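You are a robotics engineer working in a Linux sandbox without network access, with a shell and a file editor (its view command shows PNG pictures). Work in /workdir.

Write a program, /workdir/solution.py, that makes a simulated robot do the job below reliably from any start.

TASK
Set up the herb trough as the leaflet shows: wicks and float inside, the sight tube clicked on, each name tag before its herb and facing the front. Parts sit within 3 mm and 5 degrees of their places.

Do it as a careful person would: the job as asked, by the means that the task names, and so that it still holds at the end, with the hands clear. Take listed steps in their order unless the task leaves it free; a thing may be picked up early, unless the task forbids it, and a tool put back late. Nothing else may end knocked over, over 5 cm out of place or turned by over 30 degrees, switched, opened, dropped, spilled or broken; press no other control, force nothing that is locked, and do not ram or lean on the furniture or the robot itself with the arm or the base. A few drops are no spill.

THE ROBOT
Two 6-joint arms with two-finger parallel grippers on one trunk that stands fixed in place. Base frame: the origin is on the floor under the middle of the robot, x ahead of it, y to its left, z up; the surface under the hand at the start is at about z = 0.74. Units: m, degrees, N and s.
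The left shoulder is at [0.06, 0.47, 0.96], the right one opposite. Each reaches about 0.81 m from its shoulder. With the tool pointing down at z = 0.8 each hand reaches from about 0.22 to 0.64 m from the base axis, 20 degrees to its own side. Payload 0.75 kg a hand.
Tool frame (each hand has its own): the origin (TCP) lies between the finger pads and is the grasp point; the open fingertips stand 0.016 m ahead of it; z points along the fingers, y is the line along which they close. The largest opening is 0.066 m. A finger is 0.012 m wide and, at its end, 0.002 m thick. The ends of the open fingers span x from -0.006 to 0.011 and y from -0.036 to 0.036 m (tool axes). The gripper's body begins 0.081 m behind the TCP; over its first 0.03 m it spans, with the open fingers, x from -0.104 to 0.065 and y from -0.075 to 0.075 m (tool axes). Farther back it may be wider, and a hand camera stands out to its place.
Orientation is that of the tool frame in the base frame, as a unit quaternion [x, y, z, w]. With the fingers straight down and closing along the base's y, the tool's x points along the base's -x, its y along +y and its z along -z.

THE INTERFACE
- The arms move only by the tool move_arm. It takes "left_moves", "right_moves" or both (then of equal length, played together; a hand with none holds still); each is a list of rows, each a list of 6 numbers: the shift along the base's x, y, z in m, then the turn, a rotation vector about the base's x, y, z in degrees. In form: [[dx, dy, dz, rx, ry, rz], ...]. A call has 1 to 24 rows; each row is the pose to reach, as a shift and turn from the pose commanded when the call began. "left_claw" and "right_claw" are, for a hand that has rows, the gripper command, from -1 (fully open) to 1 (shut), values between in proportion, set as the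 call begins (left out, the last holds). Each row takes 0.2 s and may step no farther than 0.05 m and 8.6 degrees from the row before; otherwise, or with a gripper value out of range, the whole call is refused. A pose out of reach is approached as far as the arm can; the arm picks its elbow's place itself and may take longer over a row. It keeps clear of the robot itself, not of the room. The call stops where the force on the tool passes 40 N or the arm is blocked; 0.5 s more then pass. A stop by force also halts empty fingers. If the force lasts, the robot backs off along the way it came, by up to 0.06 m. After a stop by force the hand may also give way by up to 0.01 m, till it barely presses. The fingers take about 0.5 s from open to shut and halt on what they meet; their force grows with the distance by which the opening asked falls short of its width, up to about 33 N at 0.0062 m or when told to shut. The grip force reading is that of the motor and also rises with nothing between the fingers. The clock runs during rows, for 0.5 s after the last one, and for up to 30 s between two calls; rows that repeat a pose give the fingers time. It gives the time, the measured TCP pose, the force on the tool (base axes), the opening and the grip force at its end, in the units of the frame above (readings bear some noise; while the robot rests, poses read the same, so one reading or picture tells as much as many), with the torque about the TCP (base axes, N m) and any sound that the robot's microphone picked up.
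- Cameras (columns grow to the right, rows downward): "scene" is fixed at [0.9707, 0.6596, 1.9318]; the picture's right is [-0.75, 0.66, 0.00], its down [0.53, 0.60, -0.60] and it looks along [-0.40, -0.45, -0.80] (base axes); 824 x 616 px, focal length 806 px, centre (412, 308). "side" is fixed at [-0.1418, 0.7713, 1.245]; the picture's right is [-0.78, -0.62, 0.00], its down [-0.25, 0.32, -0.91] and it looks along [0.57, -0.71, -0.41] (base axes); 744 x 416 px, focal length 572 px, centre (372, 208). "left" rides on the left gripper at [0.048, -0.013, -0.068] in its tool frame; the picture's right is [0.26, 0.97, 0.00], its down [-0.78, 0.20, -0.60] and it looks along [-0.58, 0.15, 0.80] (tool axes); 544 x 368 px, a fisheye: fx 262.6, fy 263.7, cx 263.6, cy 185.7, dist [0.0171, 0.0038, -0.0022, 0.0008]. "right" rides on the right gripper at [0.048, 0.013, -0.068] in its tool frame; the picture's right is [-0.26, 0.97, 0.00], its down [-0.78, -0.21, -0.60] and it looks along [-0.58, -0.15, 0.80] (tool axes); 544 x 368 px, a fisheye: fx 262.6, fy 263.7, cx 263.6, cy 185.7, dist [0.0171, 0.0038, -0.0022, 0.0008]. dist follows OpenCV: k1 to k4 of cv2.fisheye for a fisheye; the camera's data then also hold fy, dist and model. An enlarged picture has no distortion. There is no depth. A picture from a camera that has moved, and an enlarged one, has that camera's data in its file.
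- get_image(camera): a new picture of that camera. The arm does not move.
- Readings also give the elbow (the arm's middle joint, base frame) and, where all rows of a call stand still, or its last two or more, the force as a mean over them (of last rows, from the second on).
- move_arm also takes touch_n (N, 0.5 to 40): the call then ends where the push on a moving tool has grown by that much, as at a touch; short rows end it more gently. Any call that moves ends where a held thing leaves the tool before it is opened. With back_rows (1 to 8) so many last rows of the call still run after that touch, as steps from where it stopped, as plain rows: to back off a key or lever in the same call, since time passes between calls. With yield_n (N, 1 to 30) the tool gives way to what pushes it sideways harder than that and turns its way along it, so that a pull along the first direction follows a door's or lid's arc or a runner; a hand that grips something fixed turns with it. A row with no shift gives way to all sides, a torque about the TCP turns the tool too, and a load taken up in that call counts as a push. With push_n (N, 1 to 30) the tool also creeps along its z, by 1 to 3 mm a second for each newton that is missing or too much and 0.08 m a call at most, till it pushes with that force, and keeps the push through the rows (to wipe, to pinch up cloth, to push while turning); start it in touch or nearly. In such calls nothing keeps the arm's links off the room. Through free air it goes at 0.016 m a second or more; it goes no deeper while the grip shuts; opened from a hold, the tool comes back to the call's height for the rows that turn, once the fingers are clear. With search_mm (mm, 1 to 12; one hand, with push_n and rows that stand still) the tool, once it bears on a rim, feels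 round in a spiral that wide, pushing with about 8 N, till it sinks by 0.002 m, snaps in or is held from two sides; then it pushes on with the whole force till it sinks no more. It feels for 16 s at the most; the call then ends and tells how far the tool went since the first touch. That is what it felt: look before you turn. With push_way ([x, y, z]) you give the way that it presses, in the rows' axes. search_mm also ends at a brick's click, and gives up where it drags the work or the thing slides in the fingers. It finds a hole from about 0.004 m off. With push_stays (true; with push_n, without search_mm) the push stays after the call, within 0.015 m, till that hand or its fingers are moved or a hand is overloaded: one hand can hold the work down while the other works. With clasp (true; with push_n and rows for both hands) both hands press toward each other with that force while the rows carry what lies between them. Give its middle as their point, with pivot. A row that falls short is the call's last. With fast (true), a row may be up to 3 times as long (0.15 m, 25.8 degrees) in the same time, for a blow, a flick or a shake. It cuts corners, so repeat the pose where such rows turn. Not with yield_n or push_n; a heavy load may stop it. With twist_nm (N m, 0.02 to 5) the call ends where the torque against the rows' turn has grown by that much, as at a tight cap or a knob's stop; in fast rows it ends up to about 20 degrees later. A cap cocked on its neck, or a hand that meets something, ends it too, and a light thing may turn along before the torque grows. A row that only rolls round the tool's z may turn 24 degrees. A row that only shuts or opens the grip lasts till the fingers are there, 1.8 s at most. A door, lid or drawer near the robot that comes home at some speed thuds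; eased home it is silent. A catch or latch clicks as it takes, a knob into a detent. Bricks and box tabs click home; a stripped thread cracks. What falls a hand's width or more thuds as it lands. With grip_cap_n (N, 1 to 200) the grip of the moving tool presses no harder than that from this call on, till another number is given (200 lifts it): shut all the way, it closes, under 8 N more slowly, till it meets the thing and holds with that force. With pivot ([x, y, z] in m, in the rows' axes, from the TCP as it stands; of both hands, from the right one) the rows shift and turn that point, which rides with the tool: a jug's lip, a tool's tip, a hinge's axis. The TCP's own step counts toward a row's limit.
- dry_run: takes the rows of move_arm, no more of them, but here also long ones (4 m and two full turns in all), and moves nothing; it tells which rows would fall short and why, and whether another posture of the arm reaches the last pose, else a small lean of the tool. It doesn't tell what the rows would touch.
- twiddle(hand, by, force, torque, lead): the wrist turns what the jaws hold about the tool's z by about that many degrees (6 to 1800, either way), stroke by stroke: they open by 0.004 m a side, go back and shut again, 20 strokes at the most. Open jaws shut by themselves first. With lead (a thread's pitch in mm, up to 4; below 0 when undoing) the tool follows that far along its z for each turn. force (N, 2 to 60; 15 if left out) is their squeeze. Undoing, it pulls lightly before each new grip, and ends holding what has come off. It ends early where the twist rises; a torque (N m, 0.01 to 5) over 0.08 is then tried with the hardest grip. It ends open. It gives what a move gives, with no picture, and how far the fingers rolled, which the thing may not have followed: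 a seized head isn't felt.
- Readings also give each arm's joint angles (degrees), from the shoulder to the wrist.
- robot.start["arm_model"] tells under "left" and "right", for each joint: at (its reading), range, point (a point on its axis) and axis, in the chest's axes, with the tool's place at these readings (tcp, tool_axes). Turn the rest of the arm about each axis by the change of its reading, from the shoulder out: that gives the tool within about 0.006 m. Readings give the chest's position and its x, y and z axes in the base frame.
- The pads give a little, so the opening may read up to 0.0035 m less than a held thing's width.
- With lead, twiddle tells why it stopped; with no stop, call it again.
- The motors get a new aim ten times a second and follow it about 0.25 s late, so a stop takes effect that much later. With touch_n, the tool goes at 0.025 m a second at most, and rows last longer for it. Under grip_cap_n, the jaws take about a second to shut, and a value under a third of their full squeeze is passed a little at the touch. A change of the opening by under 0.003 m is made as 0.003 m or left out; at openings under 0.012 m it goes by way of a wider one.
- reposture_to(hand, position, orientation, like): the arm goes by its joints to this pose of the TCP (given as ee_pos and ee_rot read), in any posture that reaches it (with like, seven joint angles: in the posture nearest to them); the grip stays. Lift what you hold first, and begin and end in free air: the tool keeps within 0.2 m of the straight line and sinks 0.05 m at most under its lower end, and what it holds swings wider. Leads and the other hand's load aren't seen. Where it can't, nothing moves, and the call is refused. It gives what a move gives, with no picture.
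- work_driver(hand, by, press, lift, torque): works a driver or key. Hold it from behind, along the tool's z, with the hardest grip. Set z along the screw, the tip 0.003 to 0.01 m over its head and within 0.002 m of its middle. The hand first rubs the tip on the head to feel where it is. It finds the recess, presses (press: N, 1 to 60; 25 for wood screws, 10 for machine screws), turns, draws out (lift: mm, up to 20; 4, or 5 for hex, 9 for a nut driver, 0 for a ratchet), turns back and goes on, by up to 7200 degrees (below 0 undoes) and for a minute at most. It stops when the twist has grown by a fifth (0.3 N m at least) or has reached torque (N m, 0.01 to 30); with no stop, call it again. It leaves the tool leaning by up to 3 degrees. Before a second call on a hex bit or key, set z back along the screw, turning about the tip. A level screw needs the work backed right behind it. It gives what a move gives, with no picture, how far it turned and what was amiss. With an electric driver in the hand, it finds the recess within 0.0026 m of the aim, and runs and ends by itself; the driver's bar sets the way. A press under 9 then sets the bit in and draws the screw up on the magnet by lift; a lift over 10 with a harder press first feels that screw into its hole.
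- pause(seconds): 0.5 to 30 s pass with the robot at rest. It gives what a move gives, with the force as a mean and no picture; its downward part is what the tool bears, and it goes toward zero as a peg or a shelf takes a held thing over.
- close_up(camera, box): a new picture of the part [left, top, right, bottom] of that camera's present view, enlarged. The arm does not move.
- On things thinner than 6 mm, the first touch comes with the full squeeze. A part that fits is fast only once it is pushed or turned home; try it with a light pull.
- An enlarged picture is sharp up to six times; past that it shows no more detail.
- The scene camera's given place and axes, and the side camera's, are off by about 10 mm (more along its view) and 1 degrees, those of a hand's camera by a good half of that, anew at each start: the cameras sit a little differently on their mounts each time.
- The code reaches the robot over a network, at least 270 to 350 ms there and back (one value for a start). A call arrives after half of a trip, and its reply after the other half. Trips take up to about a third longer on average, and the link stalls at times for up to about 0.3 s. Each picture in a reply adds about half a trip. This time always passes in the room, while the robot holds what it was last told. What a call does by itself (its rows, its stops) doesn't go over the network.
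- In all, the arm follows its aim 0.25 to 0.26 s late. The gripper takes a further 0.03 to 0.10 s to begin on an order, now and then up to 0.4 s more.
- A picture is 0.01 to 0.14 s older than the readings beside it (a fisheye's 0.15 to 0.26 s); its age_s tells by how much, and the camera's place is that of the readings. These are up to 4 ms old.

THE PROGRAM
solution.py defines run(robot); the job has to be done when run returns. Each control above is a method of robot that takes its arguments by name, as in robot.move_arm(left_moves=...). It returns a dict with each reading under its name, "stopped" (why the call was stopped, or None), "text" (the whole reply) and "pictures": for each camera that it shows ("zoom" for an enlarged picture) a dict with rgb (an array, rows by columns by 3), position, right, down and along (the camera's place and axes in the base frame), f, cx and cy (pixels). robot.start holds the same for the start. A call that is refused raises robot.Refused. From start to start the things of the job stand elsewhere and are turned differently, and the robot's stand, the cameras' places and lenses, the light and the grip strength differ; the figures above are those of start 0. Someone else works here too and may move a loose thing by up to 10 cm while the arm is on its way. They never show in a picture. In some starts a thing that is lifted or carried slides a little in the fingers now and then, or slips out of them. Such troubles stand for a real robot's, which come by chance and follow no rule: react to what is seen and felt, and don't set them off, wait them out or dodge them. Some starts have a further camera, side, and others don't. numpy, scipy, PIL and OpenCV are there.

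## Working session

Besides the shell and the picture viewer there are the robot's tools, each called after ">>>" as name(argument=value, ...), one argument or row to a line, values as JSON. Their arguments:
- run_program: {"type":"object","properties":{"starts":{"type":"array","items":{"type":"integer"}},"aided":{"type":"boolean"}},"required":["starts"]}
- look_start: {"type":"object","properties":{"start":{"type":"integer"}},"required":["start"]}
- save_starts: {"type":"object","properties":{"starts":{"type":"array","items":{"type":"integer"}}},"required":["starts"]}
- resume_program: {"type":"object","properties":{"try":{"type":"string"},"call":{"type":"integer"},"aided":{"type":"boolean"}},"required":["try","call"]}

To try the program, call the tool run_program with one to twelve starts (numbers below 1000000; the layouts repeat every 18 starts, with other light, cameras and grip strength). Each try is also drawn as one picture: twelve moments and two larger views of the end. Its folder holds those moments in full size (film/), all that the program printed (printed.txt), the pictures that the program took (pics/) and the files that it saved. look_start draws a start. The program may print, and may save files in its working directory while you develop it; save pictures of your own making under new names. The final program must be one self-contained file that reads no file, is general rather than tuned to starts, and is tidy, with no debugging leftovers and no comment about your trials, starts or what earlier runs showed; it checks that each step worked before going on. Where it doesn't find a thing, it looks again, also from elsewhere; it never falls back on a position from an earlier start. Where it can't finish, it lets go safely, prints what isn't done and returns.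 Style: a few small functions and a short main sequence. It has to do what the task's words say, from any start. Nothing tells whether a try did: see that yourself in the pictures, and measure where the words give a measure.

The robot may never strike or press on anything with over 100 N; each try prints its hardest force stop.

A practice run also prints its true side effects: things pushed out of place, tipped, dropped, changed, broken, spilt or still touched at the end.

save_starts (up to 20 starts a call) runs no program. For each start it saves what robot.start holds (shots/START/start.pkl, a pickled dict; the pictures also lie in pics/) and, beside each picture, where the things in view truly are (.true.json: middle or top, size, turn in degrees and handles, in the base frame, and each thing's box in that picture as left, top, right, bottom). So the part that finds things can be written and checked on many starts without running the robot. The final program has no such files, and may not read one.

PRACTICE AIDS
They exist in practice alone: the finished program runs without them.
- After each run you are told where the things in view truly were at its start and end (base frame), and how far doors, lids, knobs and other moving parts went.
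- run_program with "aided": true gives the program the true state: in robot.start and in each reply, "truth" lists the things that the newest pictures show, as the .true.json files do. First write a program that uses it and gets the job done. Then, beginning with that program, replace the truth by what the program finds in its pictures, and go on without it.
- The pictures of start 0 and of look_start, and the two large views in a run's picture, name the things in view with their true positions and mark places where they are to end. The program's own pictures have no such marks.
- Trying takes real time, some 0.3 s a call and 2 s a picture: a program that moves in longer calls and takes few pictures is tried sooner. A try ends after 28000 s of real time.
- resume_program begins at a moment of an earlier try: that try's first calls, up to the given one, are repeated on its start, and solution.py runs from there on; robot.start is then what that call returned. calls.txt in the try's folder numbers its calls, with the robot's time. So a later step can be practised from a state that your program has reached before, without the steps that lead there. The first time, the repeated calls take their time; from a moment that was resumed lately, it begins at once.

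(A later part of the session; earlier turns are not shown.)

```bash
cd /workdir && cat src/50_fit.py src/55_find.py src/60_clutter.py
```

```text
# ---------------------------------------------------------------- fitting a part's outline to the edges in pictures

def outline(part, view, others):
    """Points on the part (in its own frame) that lie on a visible outline, their normals in the picture and colours."""
    eye, found = apply(inv(part.pose), view.eye), []
    for piece in part.pieces:
        if piece.colour is None:
            continue
        ways = piece.corners - eye
        axis = unit(np.clip(eye, piece.low, piece.high) - eye)
        across = np.linalg.svd(axis[None])[2][1:]
        order = cv2.convexHull((ways @ across.T / (ways @ axis + 1e-9)[:, None]).astype(np.float32), returnPoints=False)
        loop = piece.corners[np.r_[order.ravel(), order[0]]]
        length = np.r_[0, np.cumsum(norm(np.diff(loop, axis=0)))]
        stations = np.linspace(0.3 * MM, length[-1], 30 + int(150 * length[-1]), endpoint=False)
        edge = np.searchsorted(length, stations) - 1
        along = unit(loop[edge + 1] - loop[edge])
        points = loop[edge] + along * (stations - length[edge])[:, None]
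        out = unit(np.cross(points - eye, along))
        out *= np.sign(((points - piece.corners.mean(0)) * out).sum(1))[:, None]
        pixels, ahead, outside = view.pixels(apply(part.pose, np.array([points, points + MM * along, points + MM * out])))
        normals = unit(ahead - pixels)[:, ::-1] * [1, -1]
        normals *= np.sign((normals * (outside - pixels)).sum(1))[:, None]
        keep = np.ones(len(points), bool)
        for other in part.solids:
            if other is not piece and other.colour == piece.colour:
                keep &= ~other.hides(eye, eye + 5 * (points + 1.5 * MM * out - eye))
        found.append((points[keep], normals[keep], np.full(keep.sum(), piece.colour)))
    points, normals, colours = map(np.concatenate, zip(*found))
    seen = view.shows(apply(part.pose, points), [part, *others])
    return points[seen], normals[seen], colours[seen]


def edge_profiles(view, points, normals, colours, reach):
    """Along each normal: offsets in pixels, how sharply the picture changes there, and how like the part's edge that is."""
    pixel = max(1.0, view.focal / 600)
    span = np.maximum(reach * view.focal / view.depth(points), 2.5 * pixel)[:, None]
    step = max(0.5 * pixel, span.max() / 50)
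    offsets = np.arange(-int(span.max() / step) - 5, int(span.max() / step) + 6) * step
    lines = view.pixels(points)[:, None] + normals[:, None] * offsets[:, None]
    sideways = normals[:, None, ::-1] * [pixel, -pixel]
    rgb = np.mean([view.colours(lines + k * sideways) for k in (-1, 0, 1)], 0, np.float32)
    roots = np.sqrt(rgb)
    sharpness = norm(roots[:, 6:-2] - roots[:, 2:-6])
    agreement = np.ones_like(sharpness)
    for colour in set(colours) - {'any'}:
        tones = tone(rgb[colours == colour], colour)
        inside = 1 if colour in ('light', 'dark') else np.clip(1.3 + 4 * tones[:, :-8], 0, 1)
        agreement[colours == colour] = np.clip((tones[:, :-8] - tones[:, 8:]) / 0.12, 0, 1) * inside
    offsets = offsets[4:-4]
    peaks = (sharpness >= np.roll(sharpness, 1, 1)) & (sharpness >= np.roll(sharpness, -1, 1)) & (abs(offsets) <= span)
    return offsets, sharpness, np.minimum(sharpness, np.sqrt(sharpness)) * agreement * peaks


def edge_slopes(part, view, points, normals):
    """How far a step of the part moves each outline point outward, and the size of a pixel there."""
    outward = np.c_[normals, -(normals * view.rays(view.pixels(points))[:, :2]).sum(1)] @ view.pose[:3, :3].T
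    return np.c_[outward, np.cross(points - part.pose[:3, 3], outward)], view.depth(points) / view.focal


def seek(part, views, others, freedom):
    """Moves the part to where, within that freedom, most of its outline has an edge nearby; returns that share.

    Each row of freedom is a step (shift and turn) by which the pose may well be off.
    """
    freedom = freedom[freedom.any(1)]
    steps = scatter(2000, len(freedom)) @ freedom
    total, count = np.zeros(len(steps)), 5
    for view in views:
        points, normals, colours = (entry[::1 + len(views) // 3] for entry in outline(part, view, others))
        if len(points):
            points = apply(part.pose, points)
            slopes, pixel = edge_slopes(part, view, points, normals)
            outward = steps @ slopes.T
            offsets, _, merit = edge_profiles(view, points, normals, colours, abs(outward).max())
            merit = cv2.blur(cv2.dilate(np.minimum(merit, 1), np.ones((1, 5))), (7, 1))
            columns = np.rint((outward / pixel - offsets[0]) / (offsets[1] - offsets[0])).astype(int)
            total += merit[np.arange(len(points)), np.clip(columns, 0, len(offsets) - 1)].sum(1)
            count += len(points)
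    part.pose = moved(part.pose, steps[total.argmax()])
    return total.max() / count


def fit(part, views, others, freedom, reach=4 * MM):
    """Moves the part exactly onto the nearest edges in the views; returns the share of its outline that is confirmed."""
    start, x = part.pose, np.zeros(len(freedom))
    for stage, reach in enumerate(np.geomspace(reach, 1.2 * MM, 4)):
        if stage % 2 == 0:
            outlines = [(view, *outline(part, view, others)) for view in views]
        rows = [nearest_edges(part, *entry, reach) for entry in outlines if len(entry[1])]
        if not rows:
            return 0.0
        slopes, misses, clarity, blur = map(np.concatenate, zip(*rows))
        slopes, change = slopes @ freedom.T, 0 * x
        for scale in (1, 0.5, 0.25, 0.25):
            weights = clarity ** 2 / (1 + ((misses - slopes @ change) / (scale * reach + blur)) ** 2) ** 2
            weighted = slopes.T * weights / (2 * blur + 0.1 * reach) ** 2
            change = np.linalg.solve(weighted @ slopes + np.eye(len(x)), weighted @ misses - x)
        x = x + change
        part.pose = moved(start, x @ freedom)
    return ((abs(misses - slopes @ change) < 2.5 * blur) & (clarity > 0.4)).sum() / max(len(misses) + 2, 14 * len(views))


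def nearest_edges(part, view, points, normals, colours, reach):
    """For each outline point: how a step moves it outward, how far out its edge lies, how clear and how blurred."""
    points = apply(part.pose, points)
    offsets, sharpness, merit = edge_profiles(view, points, normals, colours, reach)
    best = np.clip((merit * (1 - 0.5 * abs(offsets) / offsets[-1])).argmax(1), 1, len(offsets) - 2)
    rows = np.arange(len(best))
    before, top, after = (sharpness[rows, best + k] for k in (-1, 0, 1))
    fraction = np.clip((after - before) / np.maximum(2 * (2 * top - before - after), 1e-6), -1, 1)
    slopes, pixel = edge_slopes(part, view, points, normals)
    misses = (offsets[best] + (offsets[1] - offsets[0]) * fraction) * pixel
    return slopes, misses, np.minimum(merit[rows, best] / 0.8, 1), 0.2 * MM + 0.4 * pixel


def slack(across, upward, tilt, spin):
    """The freedom of a resting thing, from mm and degrees."""
    return np.diag([across * MM, across * MM, upward * MM, tilt * DEG, tilt * DEG, spin * DEG])


# ---------------------------------------------------------------- finding parts

class Voxels:
    """Cells that fill the space over the table."""
    CELL = np.array([3, 3, 6]) * MM
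    ORIGIN = np.array([0.15, -0.75, TABLE + 3 * MM])
    SIZE = (230, 470, 22)
    STRIDES = np.array([SIZE[1] * SIZE[2], SIZE[2], 1])

    @classmethod
    def tally(cls, views, parts, colour):
        """In how many views each cell shows the colour, shows wood, and shows anything but the given parts."""
        counts = np.zeros((3, cls.SIZE[2], *cls.SIZE[:2]), np.uint8)
        for view in views:
            bits = (view.mask(colour) + 2 * view.mask('wood') + 4) * view.beside(parts)
            lens = np.array([[view.focal, 0, view.centre[0]], [0, view.focal, view.centre[1]], Z])
            for level in range(cls.SIZE[2]):
                plane = np.c_[cls.CELL * Y, cls.CELL * X, cls.ORIGIN + level * cls.CELL * Z - view.eye]
                warp = lens @ view.pose[:3, :3].T @ plane
                flat = cv2.warpPerspective(bits, warp, cls.SIZE[1::-1], flags=cv2.INTER_NEAREST | cv2.WARP_INVERSE_MAP)
                flat *= np.arange(cls.SIZE[1]) * warp[2, 0] > -np.arange(cls.SIZE[0])[:, None] * warp[2, 1] - warp[2, 2]
                for k in range(3):
                    counts[k, level] += flat >> k & 1
        return np.moveaxis(counts, 1, -1)

    @classmethod
    def candidates(cls, part, counts, stances, supports):
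        """Poses in which the part fills cells of its colour and has none round it, best first."""
        body = Piece(None, np.concatenate([piece.corners for piece in part.pieces if piece.colour == part.colour]) / MM)
        middle, size = (body.low + body.high) / 2, norm(body.high - body.low)
        margin = 6 * MM + 0.06 * size
        probes = scatter(6000, 3) * ((body.high - body.low) / 2 + margin)
        distances = body.distance(middle + probes)
        inside, around = probes[abs(distances + 2 * MM) < 1.2 * MM][:70], probes[(distances > 3 * MM) & (distances < margin)]
        votes = counts[0] / (np.float32(0.8) * (counts[0] + counts[1]) + np.float32(0.2) * counts[2] + 0.5)
        width = int(1.6 * np.median(body.high - body.low) / cls.CELL[0]) + 4
        votes, found = (votes - 0.7 * ndimage.grey_opening(votes, (width, width, 1))).ravel(), []

        def mean_votes(cells, points):
            offsets = np.rint(points / cls.CELL).astype(int) @ cls.STRIDES
            return sum(votes.take(cells + offset, mode='clip') for offset in offsets) / len(offsets)

        for stance, support in itertools.product(stances, supports):
            height = support + apply(stance, middle)[2]
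            level = round((height - cls.ORIGIN[2]) / cls.CELL[2])
            cells = grid(*[range(0, count, 1 + (size > 0.06)) for count in cls.SIZE[:2]], [level])
            cells = cells[votes.take(cells @ cls.STRIDES, mode='clip') >= (0.1 if size < 0.06 else 0.01 if size < 0.2 else 0)]
            round_about = len(part.symmetries) > 1 and abs(stance[2, 2]) > 0.9
            for heading in [0] if round_about else np.arange(0, 360, 5 if size > 0.2 else 15) * DEG:
                pose = turn('z', heading) @ stance
                inner, outer = inside @ pose[:3, :3].T, around @ pose[:3, :3].T
                outer = outer[abs(outer[:, 2]) < inner[:, 2].max() + 2 * MM][:70]
                merit = mean_votes(cells @ cls.STRIDES, inner) - 0.8 * mean_votes(cells @ cls.STRIDES, outer)
                for _ in range(min(len(cells), 12 if round_about else 4)):
                    best = merit.argmax()
                    place = np.r_[(cls.ORIGIN + cells[best] * cls.CELL)[:2], height]
                    found.append((merit[best], shift(place - apply(pose, middle)) @ pose))
                    merit[norm(cells - cells[best]) < 8] = -1
        return [pose for merit, pose in sorted(found, key=lambda entry: -entry[0]) if merit > 0.1]


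def overlaps(part, others):
    """Whether the part reaches well into another."""
    points = apply(part.pose, (part.skin + part.middle) / 2)
    return any((piece.distance(apply(inv(other.pose), points)) < 0).mean() > 0.3 for other in others for piece in other.solids)


def best_views(part, views, others, count=6):
    """The views that show the part best, from different sides."""
    points, chosen = apply(part.pose, part.skin[::1 + len(part.skin) // 30]), []
    ways = np.array([view.eye for view in views]) - points.mean(0)
    merit = np.array([view.shows(points, others).mean() ** 2 * np.sqrt(view.focal / 300) for view in views]) / norm(ways)
    while len(chosen) < count and merit.max() > 0.3:
        chosen.append(views[merit.argmax()])
        merit *= np.minimum(norm(unit(ways) - unit(ways[merit.argmax()])) / 0.4, 1)
    return chosen


def find(part, views, others, supports):
    """Gives the part the pose at which the views show it best, or none; returns how much of its outline they confirm."""
    counts, tried, best, best_share = Voxels.tally(views, others, part.colour), [], None, 0.5
    marks = np.array([[0, 0, 0], 0.05 * Z, 0.04 * X * (len(part.symmetries) == 1)])
    for stances in (part.stances[:1], part.stances[1:]):
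        before = len(tried)
        for part.pose in Voxels.candidates(part, counts, stances, supports) if best_share < 0.75 else []:
            if any(norm(apply(part.pose, marks) - old).max() < 0.025 for old in tried) or overlaps(part, others):
                continue
            tried.append(apply(part.pose, marks))
            chosen = best_views(part, views, others)
            share = seek(part, chosen, others, slack(9 + 60 * part.radius, 0, 0, 20 - 90 * part.radius))
            if share > 0.3:
                share = fit(part, chosen, others, slack(5, 4, 0.5 if part.upright else 8, 6)) * (1 if part.upright else 0.9)
            DEBUG('cand', part, share)
            if share > best_share and len(best_views(part, views, others)) > 1 and not overlaps(part, others):
                best, best_share = part.pose, share
            if len(tried) - before >= (3 if best_share > 0.8 else 15):
                break
    part.pose = best
    return best_share


# ---------------------------------------------------------------- what else is on the table

class Clutter:
    """Everything that is neither wood nor a part of the job, and where the table is bare."""
    CELL = 6 * MM

    def __init__(self, views, parts):
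        _, wood, seen = Voxels.tally(views, parts, 'wood')
        filled = np.cumprod(seen // 4 >= wood, 2).sum(2) * (seen[..., 0] > 1)
        filled = ndimage.grey_closing(ndimage.median_filter(filled, 3)[::2, ::2], 9)
        filled[filled == Voxels.SIZE[2]] = 60
        xs, ys = (Voxels.ORIGIN[k] + np.arange(2 * Voxels.SIZE[k]) * self.CELL / 4 for k in (0, 1))
        spots = grid(xs[::4], ys[::4], [TABLE])
        for part in parts:
            if isinstance(part, Trough):
                filled *= part.pieces[0].distance(apply(inv(part.pose), spots)).reshape(filled.shape) > 0.01
        for row, x in enumerate(xs[::4]):  # what faces the robot is low or, like the leaflet, leans back
            filled[row] = np.minimum(filled[row], filled[row - 1] + 3) * (x > 0.2)
        self.distances = (ndimage.distance_transform_edt(np.arange(70) >= filled[..., None]) - 0.5) * self.CELL
        table, board = (self.agreement(views, xs, ys, height)[::4, ::4] for height in (TABLE, BOARD))
        bare = ndimage.distance_transform_edt((table > board) & (table > 0.1)) * self.CELL > 0.03
        self.bare_spots = spots[bare.ravel()]

    @staticmethod
    def agreement(views, xs, ys, height):
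        """How alike the grain is in all views, if it lies at that height."""
        total = squares = count = 0
        for view in views:
            detail, usable = np.clip(grain(view, xs, ys, height), -2, 2)
            total, squares, count = total + detail, squares + detail ** 2, count + usable
        likeness = cv2.blur(total ** 2 - squares, (11, 11)) / cv2.blur(squares * (count - 1) + 2, (11, 11))
        return cv2.GaussianBlur(likeness, (0, 0), 8)

    def distance(self, points):
        return ndimage.map_coordinates(self.distances, (points - Voxels.ORIGIN).T / self.CELL, order=1, mode='nearest')


def clearance(points, parts, clutter, enough=0.03):
    """How far each point is from the nearest part or clutter."""
    flat = points.reshape(-1, 3)
    distances = np.minimum(clutter.distance(flat), enough)
    for part in parts:
        near = np.flatnonzero(norm(flat - apply(part.pose, part.middle)) < part.radius + enough)
        local = apply(inv(part.pose), flat[near])
        for piece in part.solids if len(near) else []:
            close = ((local > piece.low - enough) & (local < piece.high + enough)).all(1)
            distances[near[close]] = np.minimum(distances[near[close]], piece.distance(local[close]))
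    return distances.reshape(points.shape[:-1])
```

```bash
cd /workdir && cat src/65_plan.py src/70_bench.py dev_log.py build.py
```

```text
# ---------------------------------------------------------------- planning

def carried(tools, points):
    """Where points of the tool's frame are for each of several tool poses."""
    return points @ tools[..., :3, :3].swapaxes(-1, -2) + tools[..., None, :3, 3]


def posture_cost(arm, tools, lift):
    """How awkward each tool pose is to reach and to rise from; infinite where the arm cannot."""
    costs = np.full(tools.shape[:-2], np.inf)
    likely = (tools[..., 2, 2] < -0.45) & (norm(tools[..., :3, 3] - Chain.HAND * tools[..., :3, 2] - arm.shoulder) < 0.61)
    tools = tools[likely]
    cost = 0.8 * (1 + tools[:, 2, 2])
    for height in (0, lift):
        joints = arm.chain.joints(shift(height * Z) @ tools)
        spare = np.minimum(joints - Chain.LIMITS[0], Chain.LIMITS[1] - joints).min(1)
        folded = joints[:, 4] + 25 * DEG * np.maximum(-np.cos(joints[:, 5]), 0) > 127 * DEG
        cost += np.where((spare < 0) | folded, np.inf, 0.2 * np.maximum(1 - spare / (12 * DEG), 0) ** 2)
    costs[likely] = cost
    return costs


def crowding_cost(arm, tools, lift, opening, floor, parts, clutter):
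    """How near the open hand comes to other things at each tool pose and on the way up; infinite where it is too near."""
    hand = hand_points(arm.side, opening)
    wanted = np.clip((16 * MM - hand[:, 2]) / 8, MM, 10 * MM)
    points = carried(tools, hand)[:, None] + np.linspace(0, lift, 3)[:, None, None] * Z
    share = (np.minimum(clearance(points, parts, clutter, 0.02), points[..., 2] - floor) / wanted).min((1, 2))
    return np.where(share < 0.45, np.inf, 0.5 * np.maximum(1.8 - share, 0) ** 2)


def plan_moves(part, places, arms, others, clutter):
    """The cheapest way to bring the part from the first place to the last, setting it down at others if need be.

    Returns its cost and, for each move, the arm, the grip, the next place and the part's symmetry at both ends.
    """
    holds = [(arm, grip) for arm in arms for grip in part.grips
             if all(piece.distance(apply(grip.tool, hand_body(arm.side))).min() > 4 * MM for piece in part.solids)]
    turned = np.array([part.symmetries @ grip.tool for _, grip in holds])
    costs = np.zeros((len(places), *turned.shape[:2])) + np.array([0.5 + grip.cost / 2 for _, grip in holds])[:, None]
    for (k, place), arm in itertools.product(enumerate(places), arms):
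        own = np.array([holder is arm for holder, _ in holds])
        costs[k, own] += posture_cost(arm, place.pose @ turned[own], place.lift)
    least, checked = costs.min(2), set()
    while True:
        total, chain = cheapest_chain(least)
        unchecked = {(k, h) for start, h, end in chain for k in (start, end)} - checked
        if not unchecked:
            return total, [(*holds[h], places[end], *part.symmetries[costs[[start, end], h].argmin(1)]) for start, h, end in chain]
        for k, h in unchecked:
            (arm, grip), place, open_ = holds[h], places[k], np.isfinite(costs[k, h])
            floor = apply(place.pose, part.skin)[:, 2].min()
            costs[k, h, open_] += crowding_cost(arm, place.pose @ turned[h, open_], place.lift, grip.opening, floor, others, clutter)
            least[k, h] = costs[k, h].min()
        checked |= unchecked


def cheapest_chain(costs):
    """Given the cost of each hold (columns) at each place (rows), the best chain of (place, hold, next place)."""
    totals, chains = np.r_[0, np.full(len(costs) - 1, np.inf)], [[]] * len(costs)
    for _ in range(4):
        taking = totals[:, None] + costs
        leaving = taking.min(0) + costs
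        starts, holds, new = taking.argmin(0), leaving.argmin(1), leaving.min(1)
        chains = [chains[starts[h]] + [(starts[h], h, k)] if new[k] < totals[k] else chains[k] for k, h in enumerate(holds)]
        totals = np.minimum(totals, new)
    return totals[-1], chains[-1]


def plan_path(arm, start, end, points, parts, clutter):
    """Joint angles that lead the given points of the tool's frame to the end, no higher than it takes to stay clear."""

    def raised(joints, height, inward):
        tool = arm.chain.tool(joints)
        way = Z + inward * unit((arm.shoulder - tool[:3, 3]) * [1, 1, 0])
        return np.clip(arm.chain.joints(shift(height * way) @ tool), *Chain.LIMITS) if height else joints

    heights = sorted(itertools.product((0, 0.04, 0.08, 0.13, 0.2), repeat=2), key=sum)
    best, best_merit = None, -np.inf
    for detour, (first, second), inward in itertools.product(([], [arm.posture(*REST)]), heights, (0.2, 0.8)):
        path = [start, raised(start, first, inward), *detour, raised(end, second, inward), end]
        steps = np.concatenate([np.linspace(a, b, 2 + int(abs((b - a) * [1, 1, 1, 0.5, 0.5, 0.3]).max() / 0.05))
                                for a, b in zip(path, path[1:])])
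        swept = carried(arm.chain.tool(steps), points)
        free = np.minimum(clearance(swept, parts, clutter), swept[..., 2] - BOARD - 0.008)
        wanted = np.minimum(0.03, np.minimum(*[free[k] + 0.1 * norm(swept - swept[k]) for k in (0, -1)]))
        merit = ((free - wanted) / np.maximum(wanted, 4 * MM)).min()
        if merit > best_merit + 0.05:
            best, best_merit = path[1:], merit
        if merit > -0.25:
            break
    if best_merit < -0.9:
        raise Failed(f'no free way was found for the {arm.name} arm')
    return best


class Place:
    """Where a part can rest: a pose on the table, or one within a host part, entered from so far above."""

    def __init__(self, offset, host=None, depth=0.0, lift=0.03):
        self.offset, self.host, self.depth, self.lift = offset, host, depth, lift

    @property
    def pose(self):
        return self.host.pose @ self.offset if self.host else self.offset


def resting_places(part, others, clutter):
    """Free places on the table where the part may be set down, to be taken in another way or by the other hand."""
    stances = [np.eye(4)] + [spin @ part.stances[-1] for spin in SPINS[::3] if abs(part.pose[2, 2]) < 0.7]
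    places = []
    for stance in stances:
        poses = shift(clutter.bare_spots - apply(stance, part.middle) * [1, 1, 0]) @ stance
        free = clearance(carried(poses, part.skin[::3]), others, clutter).min(1) > 0.025
        spots = poses[free & (poses[:, 0, 3] > 0.24) & (poses[:, 0, 3] < 0.7), :3, 3]
        for region, spacing in ((abs(spots[:, 1]) < 0.2, 0.025), (abs(spots[:, 1]) >= 0.2, 0.06)):
            if region.any():
                chosen = spread_out(spots[region], spacing if stance is stances[0] else 2.5 * spacing)
                places += [Place(shift(spot - stance[:3, 3]) @ stance) for spot in chosen]
    return places


# ---------------------------------------------------------------- knowing where things are

class Lost(Failed):
    """A part is not where it was thought to be."""

    def __init__(self, part):
        super().__init__(f'the {part.name} is not where it was expected')
        self.part = part


class Bench:
    """Both arms, the parts and the clutter between which they move."""

    def __init__(self, robot, parts):
        self.arms, self.parts = [Arm(robot, 'left'), Arm(robot, 'right')], parts
        self.assembly = parts[:1]
        for arm in self.arms:
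            arm.glide([arm.posture(*REST)], gap=WIDEST)
        views = self.survey()
        calibrate(self.arms, views)
        for part in parts:
            DEBUG('find', part, find(part, views, self.others(part), self.supports(part)))
        self.clutter = Clutter(views, self.others())

    def others(self, part=None):
        return [other for other in self.parts if other is not part and other.pose is not None]

    def supports(self, part):
        return [TABLE, BOARD + MM] + [BOARD + 8 * MM] * isinstance(part, Deck)

    def survey(self):
        views = []
        for arm in self.arms:
            for posture in SURVEY:
                arm.glide([arm.posture(*posture)])
                views.append(arm.look())
            arm.glide([arm.posture(*REST)])
        return views

    def go(self, arm, joints, gap=None):
        """Takes an arm to a posture by a free way, with the other one at rest."""
        for other in self.arms:
            if other is not arm and abs(other.joints - other.posture(*REST)).max() > 0.1:
                self.go(other, other.posture(*REST), WIDEST)
        points = np.r_[hand_points(arm.side, arm.gap), finger_sections(gap or arm.gap, [-35, -10, 16]).reshape(-1, 3)]
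        if arm.load:
            points = np.r_[points, apply(arm.hold, arm.load.skin)]
        arm.glide(plan_path(arm, arm.joints, joints, points, self.others(arm.load), self.clutter), gap=gap)

    def confirm(self, part, view):
        """Corrects a resting part's pose from a new view; all that is joined to it goes along."""
        before, others = part.pose, self.others(part)
        freedom = slack(2, 0.3, 0.2 if part.upright else 1, 0.1 / part.radius)
        share = fit(part, [view], others, freedom)
        DEBUG('confirm', part, share, difference(before, part.pose), view)
        if share < 0.5:
            part.pose = before
            return
        for other in others if part in self.assembly else []:
            if other in self.assembly:
                other.pose = part.pose @ inv(before) @ other.pose

    def check_hold(self, arm, view):
        """Measures how the part sits in the fingers."""
        part = arm.load
        before = part.pose = view.tool @ arm.hold
        axes = view.tool[:3, :3].T
        steps = np.block([[axes, 0 * axes], [np.cross(axes, part.pose[:3, 3] - apply(view.tool, PAD)), axes]])
        share = fit(part, [view], self.others(part), np.diag([1.5 * MM, 0.5 * MM, 1.5 * MM, DEG, 3 * DEG, DEG]) @ steps)
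        DEBUG('hold', part, share, difference(inv(view.tool) @ before, inv(view.tool) @ part.pose), view)
        arm.hold = inv(view.tool) @ part.pose


# ---------------------------------------------------------------- handling

def pick(bench, arm, part, grip, place):
    def tool(height=0.0):
        return shift(height * Z) @ part.pose @ grip.tool

    bench.go(arm, arm.chain.joints(tool(place.lift)), grip.opening)
    bench.confirm(part, arm.look(apply(part.pose, part.skin)))
    arm.settle(tool(place.lift), PAD, 1.5 * MM, 4 * MM)
    arm.glide(arm.line(tool()), speed=0.06)
    arm.settle(tool(), PAD, 1.2 * MM)
    arm.set_gap(0)
    DEBUG('grip', part, arm)
    if abs(arm.gap - grip.width + 1.5 * MM) > 3 * MM:
        raise Failed(f'the {part.name} was missed')
    offset = difference(inv(grip.tool), inv(arm.tool) @ part.pose)
    arm.load, arm.hold = part, shift(PAD) @ motion(difference(shift(PAD), inv(arm.tool) @ tool() @ shift(PAD)) * [1, 0, 1, 0, 1, 0]) @ shift(-PAD) @ inv(grip.tool)
    arm.follow(arm.line(shift(place.lift * Z) @ arm.tool), speed=0.06)
    bench.check_hold(arm, arm.look(apply(arm.tool @ arm.hold, part.skin)))


def put(bench, arm, grip, place, symmetry):
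    part = arm.load

    def tool(height=0.0):
        return shift(height * Z) @ place.pose @ symmetry @ inv(arm.hold)

    def foot():
        return apply(arm.hold @ inv(symmetry), part.entry)

    bench.go(arm, arm.chain.joints(tool(place.lift)))
    for height in (place.depth + 12 * MM, place.depth + 3 * MM):
        view = arm.look()
        bench.check_hold(arm, view)
        if place.host:
            bench.confirm(place.host, view)
        arm.glide(arm.line(tool(height)), speed=0.08)
    arm.settle(tool(height), foot())
    DEBUG('above', part, arm, tool(), foot())
    for step in (0.008, height - 0.008) if height > 0.01 else (height,):
        arm.follow(arm.line(shift(-step * Z) @ arm.tool), speed=0.03, push=part.push if step != 0.008 else 0)
        DEBUG('down', part, arm, tool(), foot())
    part.pose = arm.tool @ arm.hold
    arm.follow([arm.joints])
    arm.set_gap(grip.opening)
    arm.load = None
    arm.glide(arm.line(shift(place.lift * Z) @ arm.tool), speed=0.08)
    part.pose = place.pose @ symmetry
    bench.confirm(part, arm.look(apply(part.pose, part.skin)))


def deliver(bench, part, goal, spare_places=()):
    here = Place(part.pose)
    while here is not goal:
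        others = bench.others(part)
        cost, moves = plan_moves(part, [here, goal], bench.arms, others, bench.clutter)
        if cost > 2.6 and not isinstance(part, Deck):
            stops = spare_places if isinstance(part, Tag) else resting_places(part, others, bench.clutter)
            cost, moves = plan_moves(part, [here, *stops, goal], bench.arms, others, bench.clutter)
        if not moves:
            raise Failed(f'the {part.name} is out of reach')
        arm, grip, there, first, second = moves[0]
        DEBUG('plan', part, cost, moves)
        part.pose = part.pose @ first
        pick(bench, arm, part, grip, here)
        put(bench, arm, grip, there, second)
        here = there
    bench.assembly.append(part)


def run(robot):
    robot = WRAP(robot)
    trough, deck, gauge, tube = Trough(), Deck(), Float(), Tube()
    pots, tags, wicks = [Pot(herb) for herb in HERBS], [Tag(herb) for herb in HERBS], [Wick() for _ in HERBS]
    bench = Bench(robot, [trough, deck, *pots, *tags, gauge, tube, *wicks])
    DEBUG('bench', bench)

    def seat(host, at, height, depth, lift):
        return Place(shift(np.r_[at, height] * MM), host, depth * MM, lift * MM)

    slots = [seat(deck, at, 2, 13, 30) for at in TAG_PLACES]
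    steps = [*((wick, seat(trough, at, 5, 11, 80)) for wick, at in zip(sorted(wicks, key=lambda w: -w.pose[1, 3]), POT_PLACES)),
             (gauge, seat(trough, GAUGE_PLACE, 5, 11.5, 80)), (deck, seat(trough, (0, 0), 60, 34, 50)),
             (tube, seat(deck, GAUGE_PLACE, 15, 19, 40)),
             *((pot, seat(deck, at, -21, 36, 50)) for pot, at in zip(pots, POT_PLACES)), *zip(tags, slots)]
    for k, (part, goal) in enumerate(steps):
        try:
            deliver(bench, part, goal, [place for _, place in steps[k + 1:]])
        except Failed as trouble:
            print(trouble)
import sys,os,pickle,time; sys.path.insert(0,'/workdir')
from rec import Rec
exec(open('/workdir/draw.py').read())
_D={}
def WRAP(robot):
    _D['r']=robot if type(robot).__name__ in('Replay','Fake') else Rec(robot);_D['f']=open('log.txt','w');os.makedirs('dbg',exist_ok=True);return _D['r']
def _s(d): return '(%s|%s)'%(' '.join('%.1f'%x for x in d[:3]/MM),' '.join('%.1f'%x for x in d[3:]/DEG))
def LOG(*a): print('#%d %.0fs'%(_D['r'].n,_D['r'].t),*a,file=_D['f'],flush=True)
def DEBUG(kind,*a):
    r=_D['r']
    if kind=='find': LOG(kind,a[0].name,'%.2f'%a[1],None if a[0].pose is None else apply(a[0].pose,a[0].middle).round(3))
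    elif kind=='bench':
        b=_D['b']=a[0];pickle.dump([(x.chain.__dict__,x.mount,x.read_mount) for x in b.arms],open('cal.pkl','wb'))
    elif kind in('confirm','hold'):
        p,sh,d,v=a;LOG(' ',kind,p.name,'%.2f'%sh,_s(d));cv2.imwrite('dbg/%03d_%s.jpg'%(r.n,kind),overlay(p,v,_D['b'].others(p))[...,::-1])
    elif kind=='grip': LOG(' ',kind,'gap %.1f'%(a[1].gap/MM),a[1].reading[a[1].name+'_grip_force'])
    elif kind in('above','down'):
        p,arm,G,f=a;_D['floor']=G@arm.hold;t=arm.reading['text'];LOG(' ',kind,_s(difference(G@shift(f),arm.tool@shift(f))),np.round(arm.reading[arm.name+'_contact_force'],0),[l for l in t.split('\n') if 'sound' in l.lower() or 'heard' in l.lower() or 'click' in l] or '')
    elif kind=='plan':
        p,c,m=a;LOG(kind,p.name,'%.1f'%c,[(arm.name[0],int(g.width/MM),round(np.arcsin(-(pl.pose@s1@g.tool)[2,0])/DEG),pl.pose[:3,3].round(3).tolist()) for arm,g,pl,s0,s1 in m],'cpu %.0f'%time.process_time())
    elif kind!='cand': LOG(kind,*a)
import glob,sys
s=''.join(open(f).read() for f in sorted(glob.glob('/workdir/src/[0-9]*.py')))
for d in sys.argv[1:]: s+='\n\n'+open(d).read()
open('/workdir/solution.py','w').write(s);compile(s,'solution.py','exec');print(s.count('\n'),'lines')
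```

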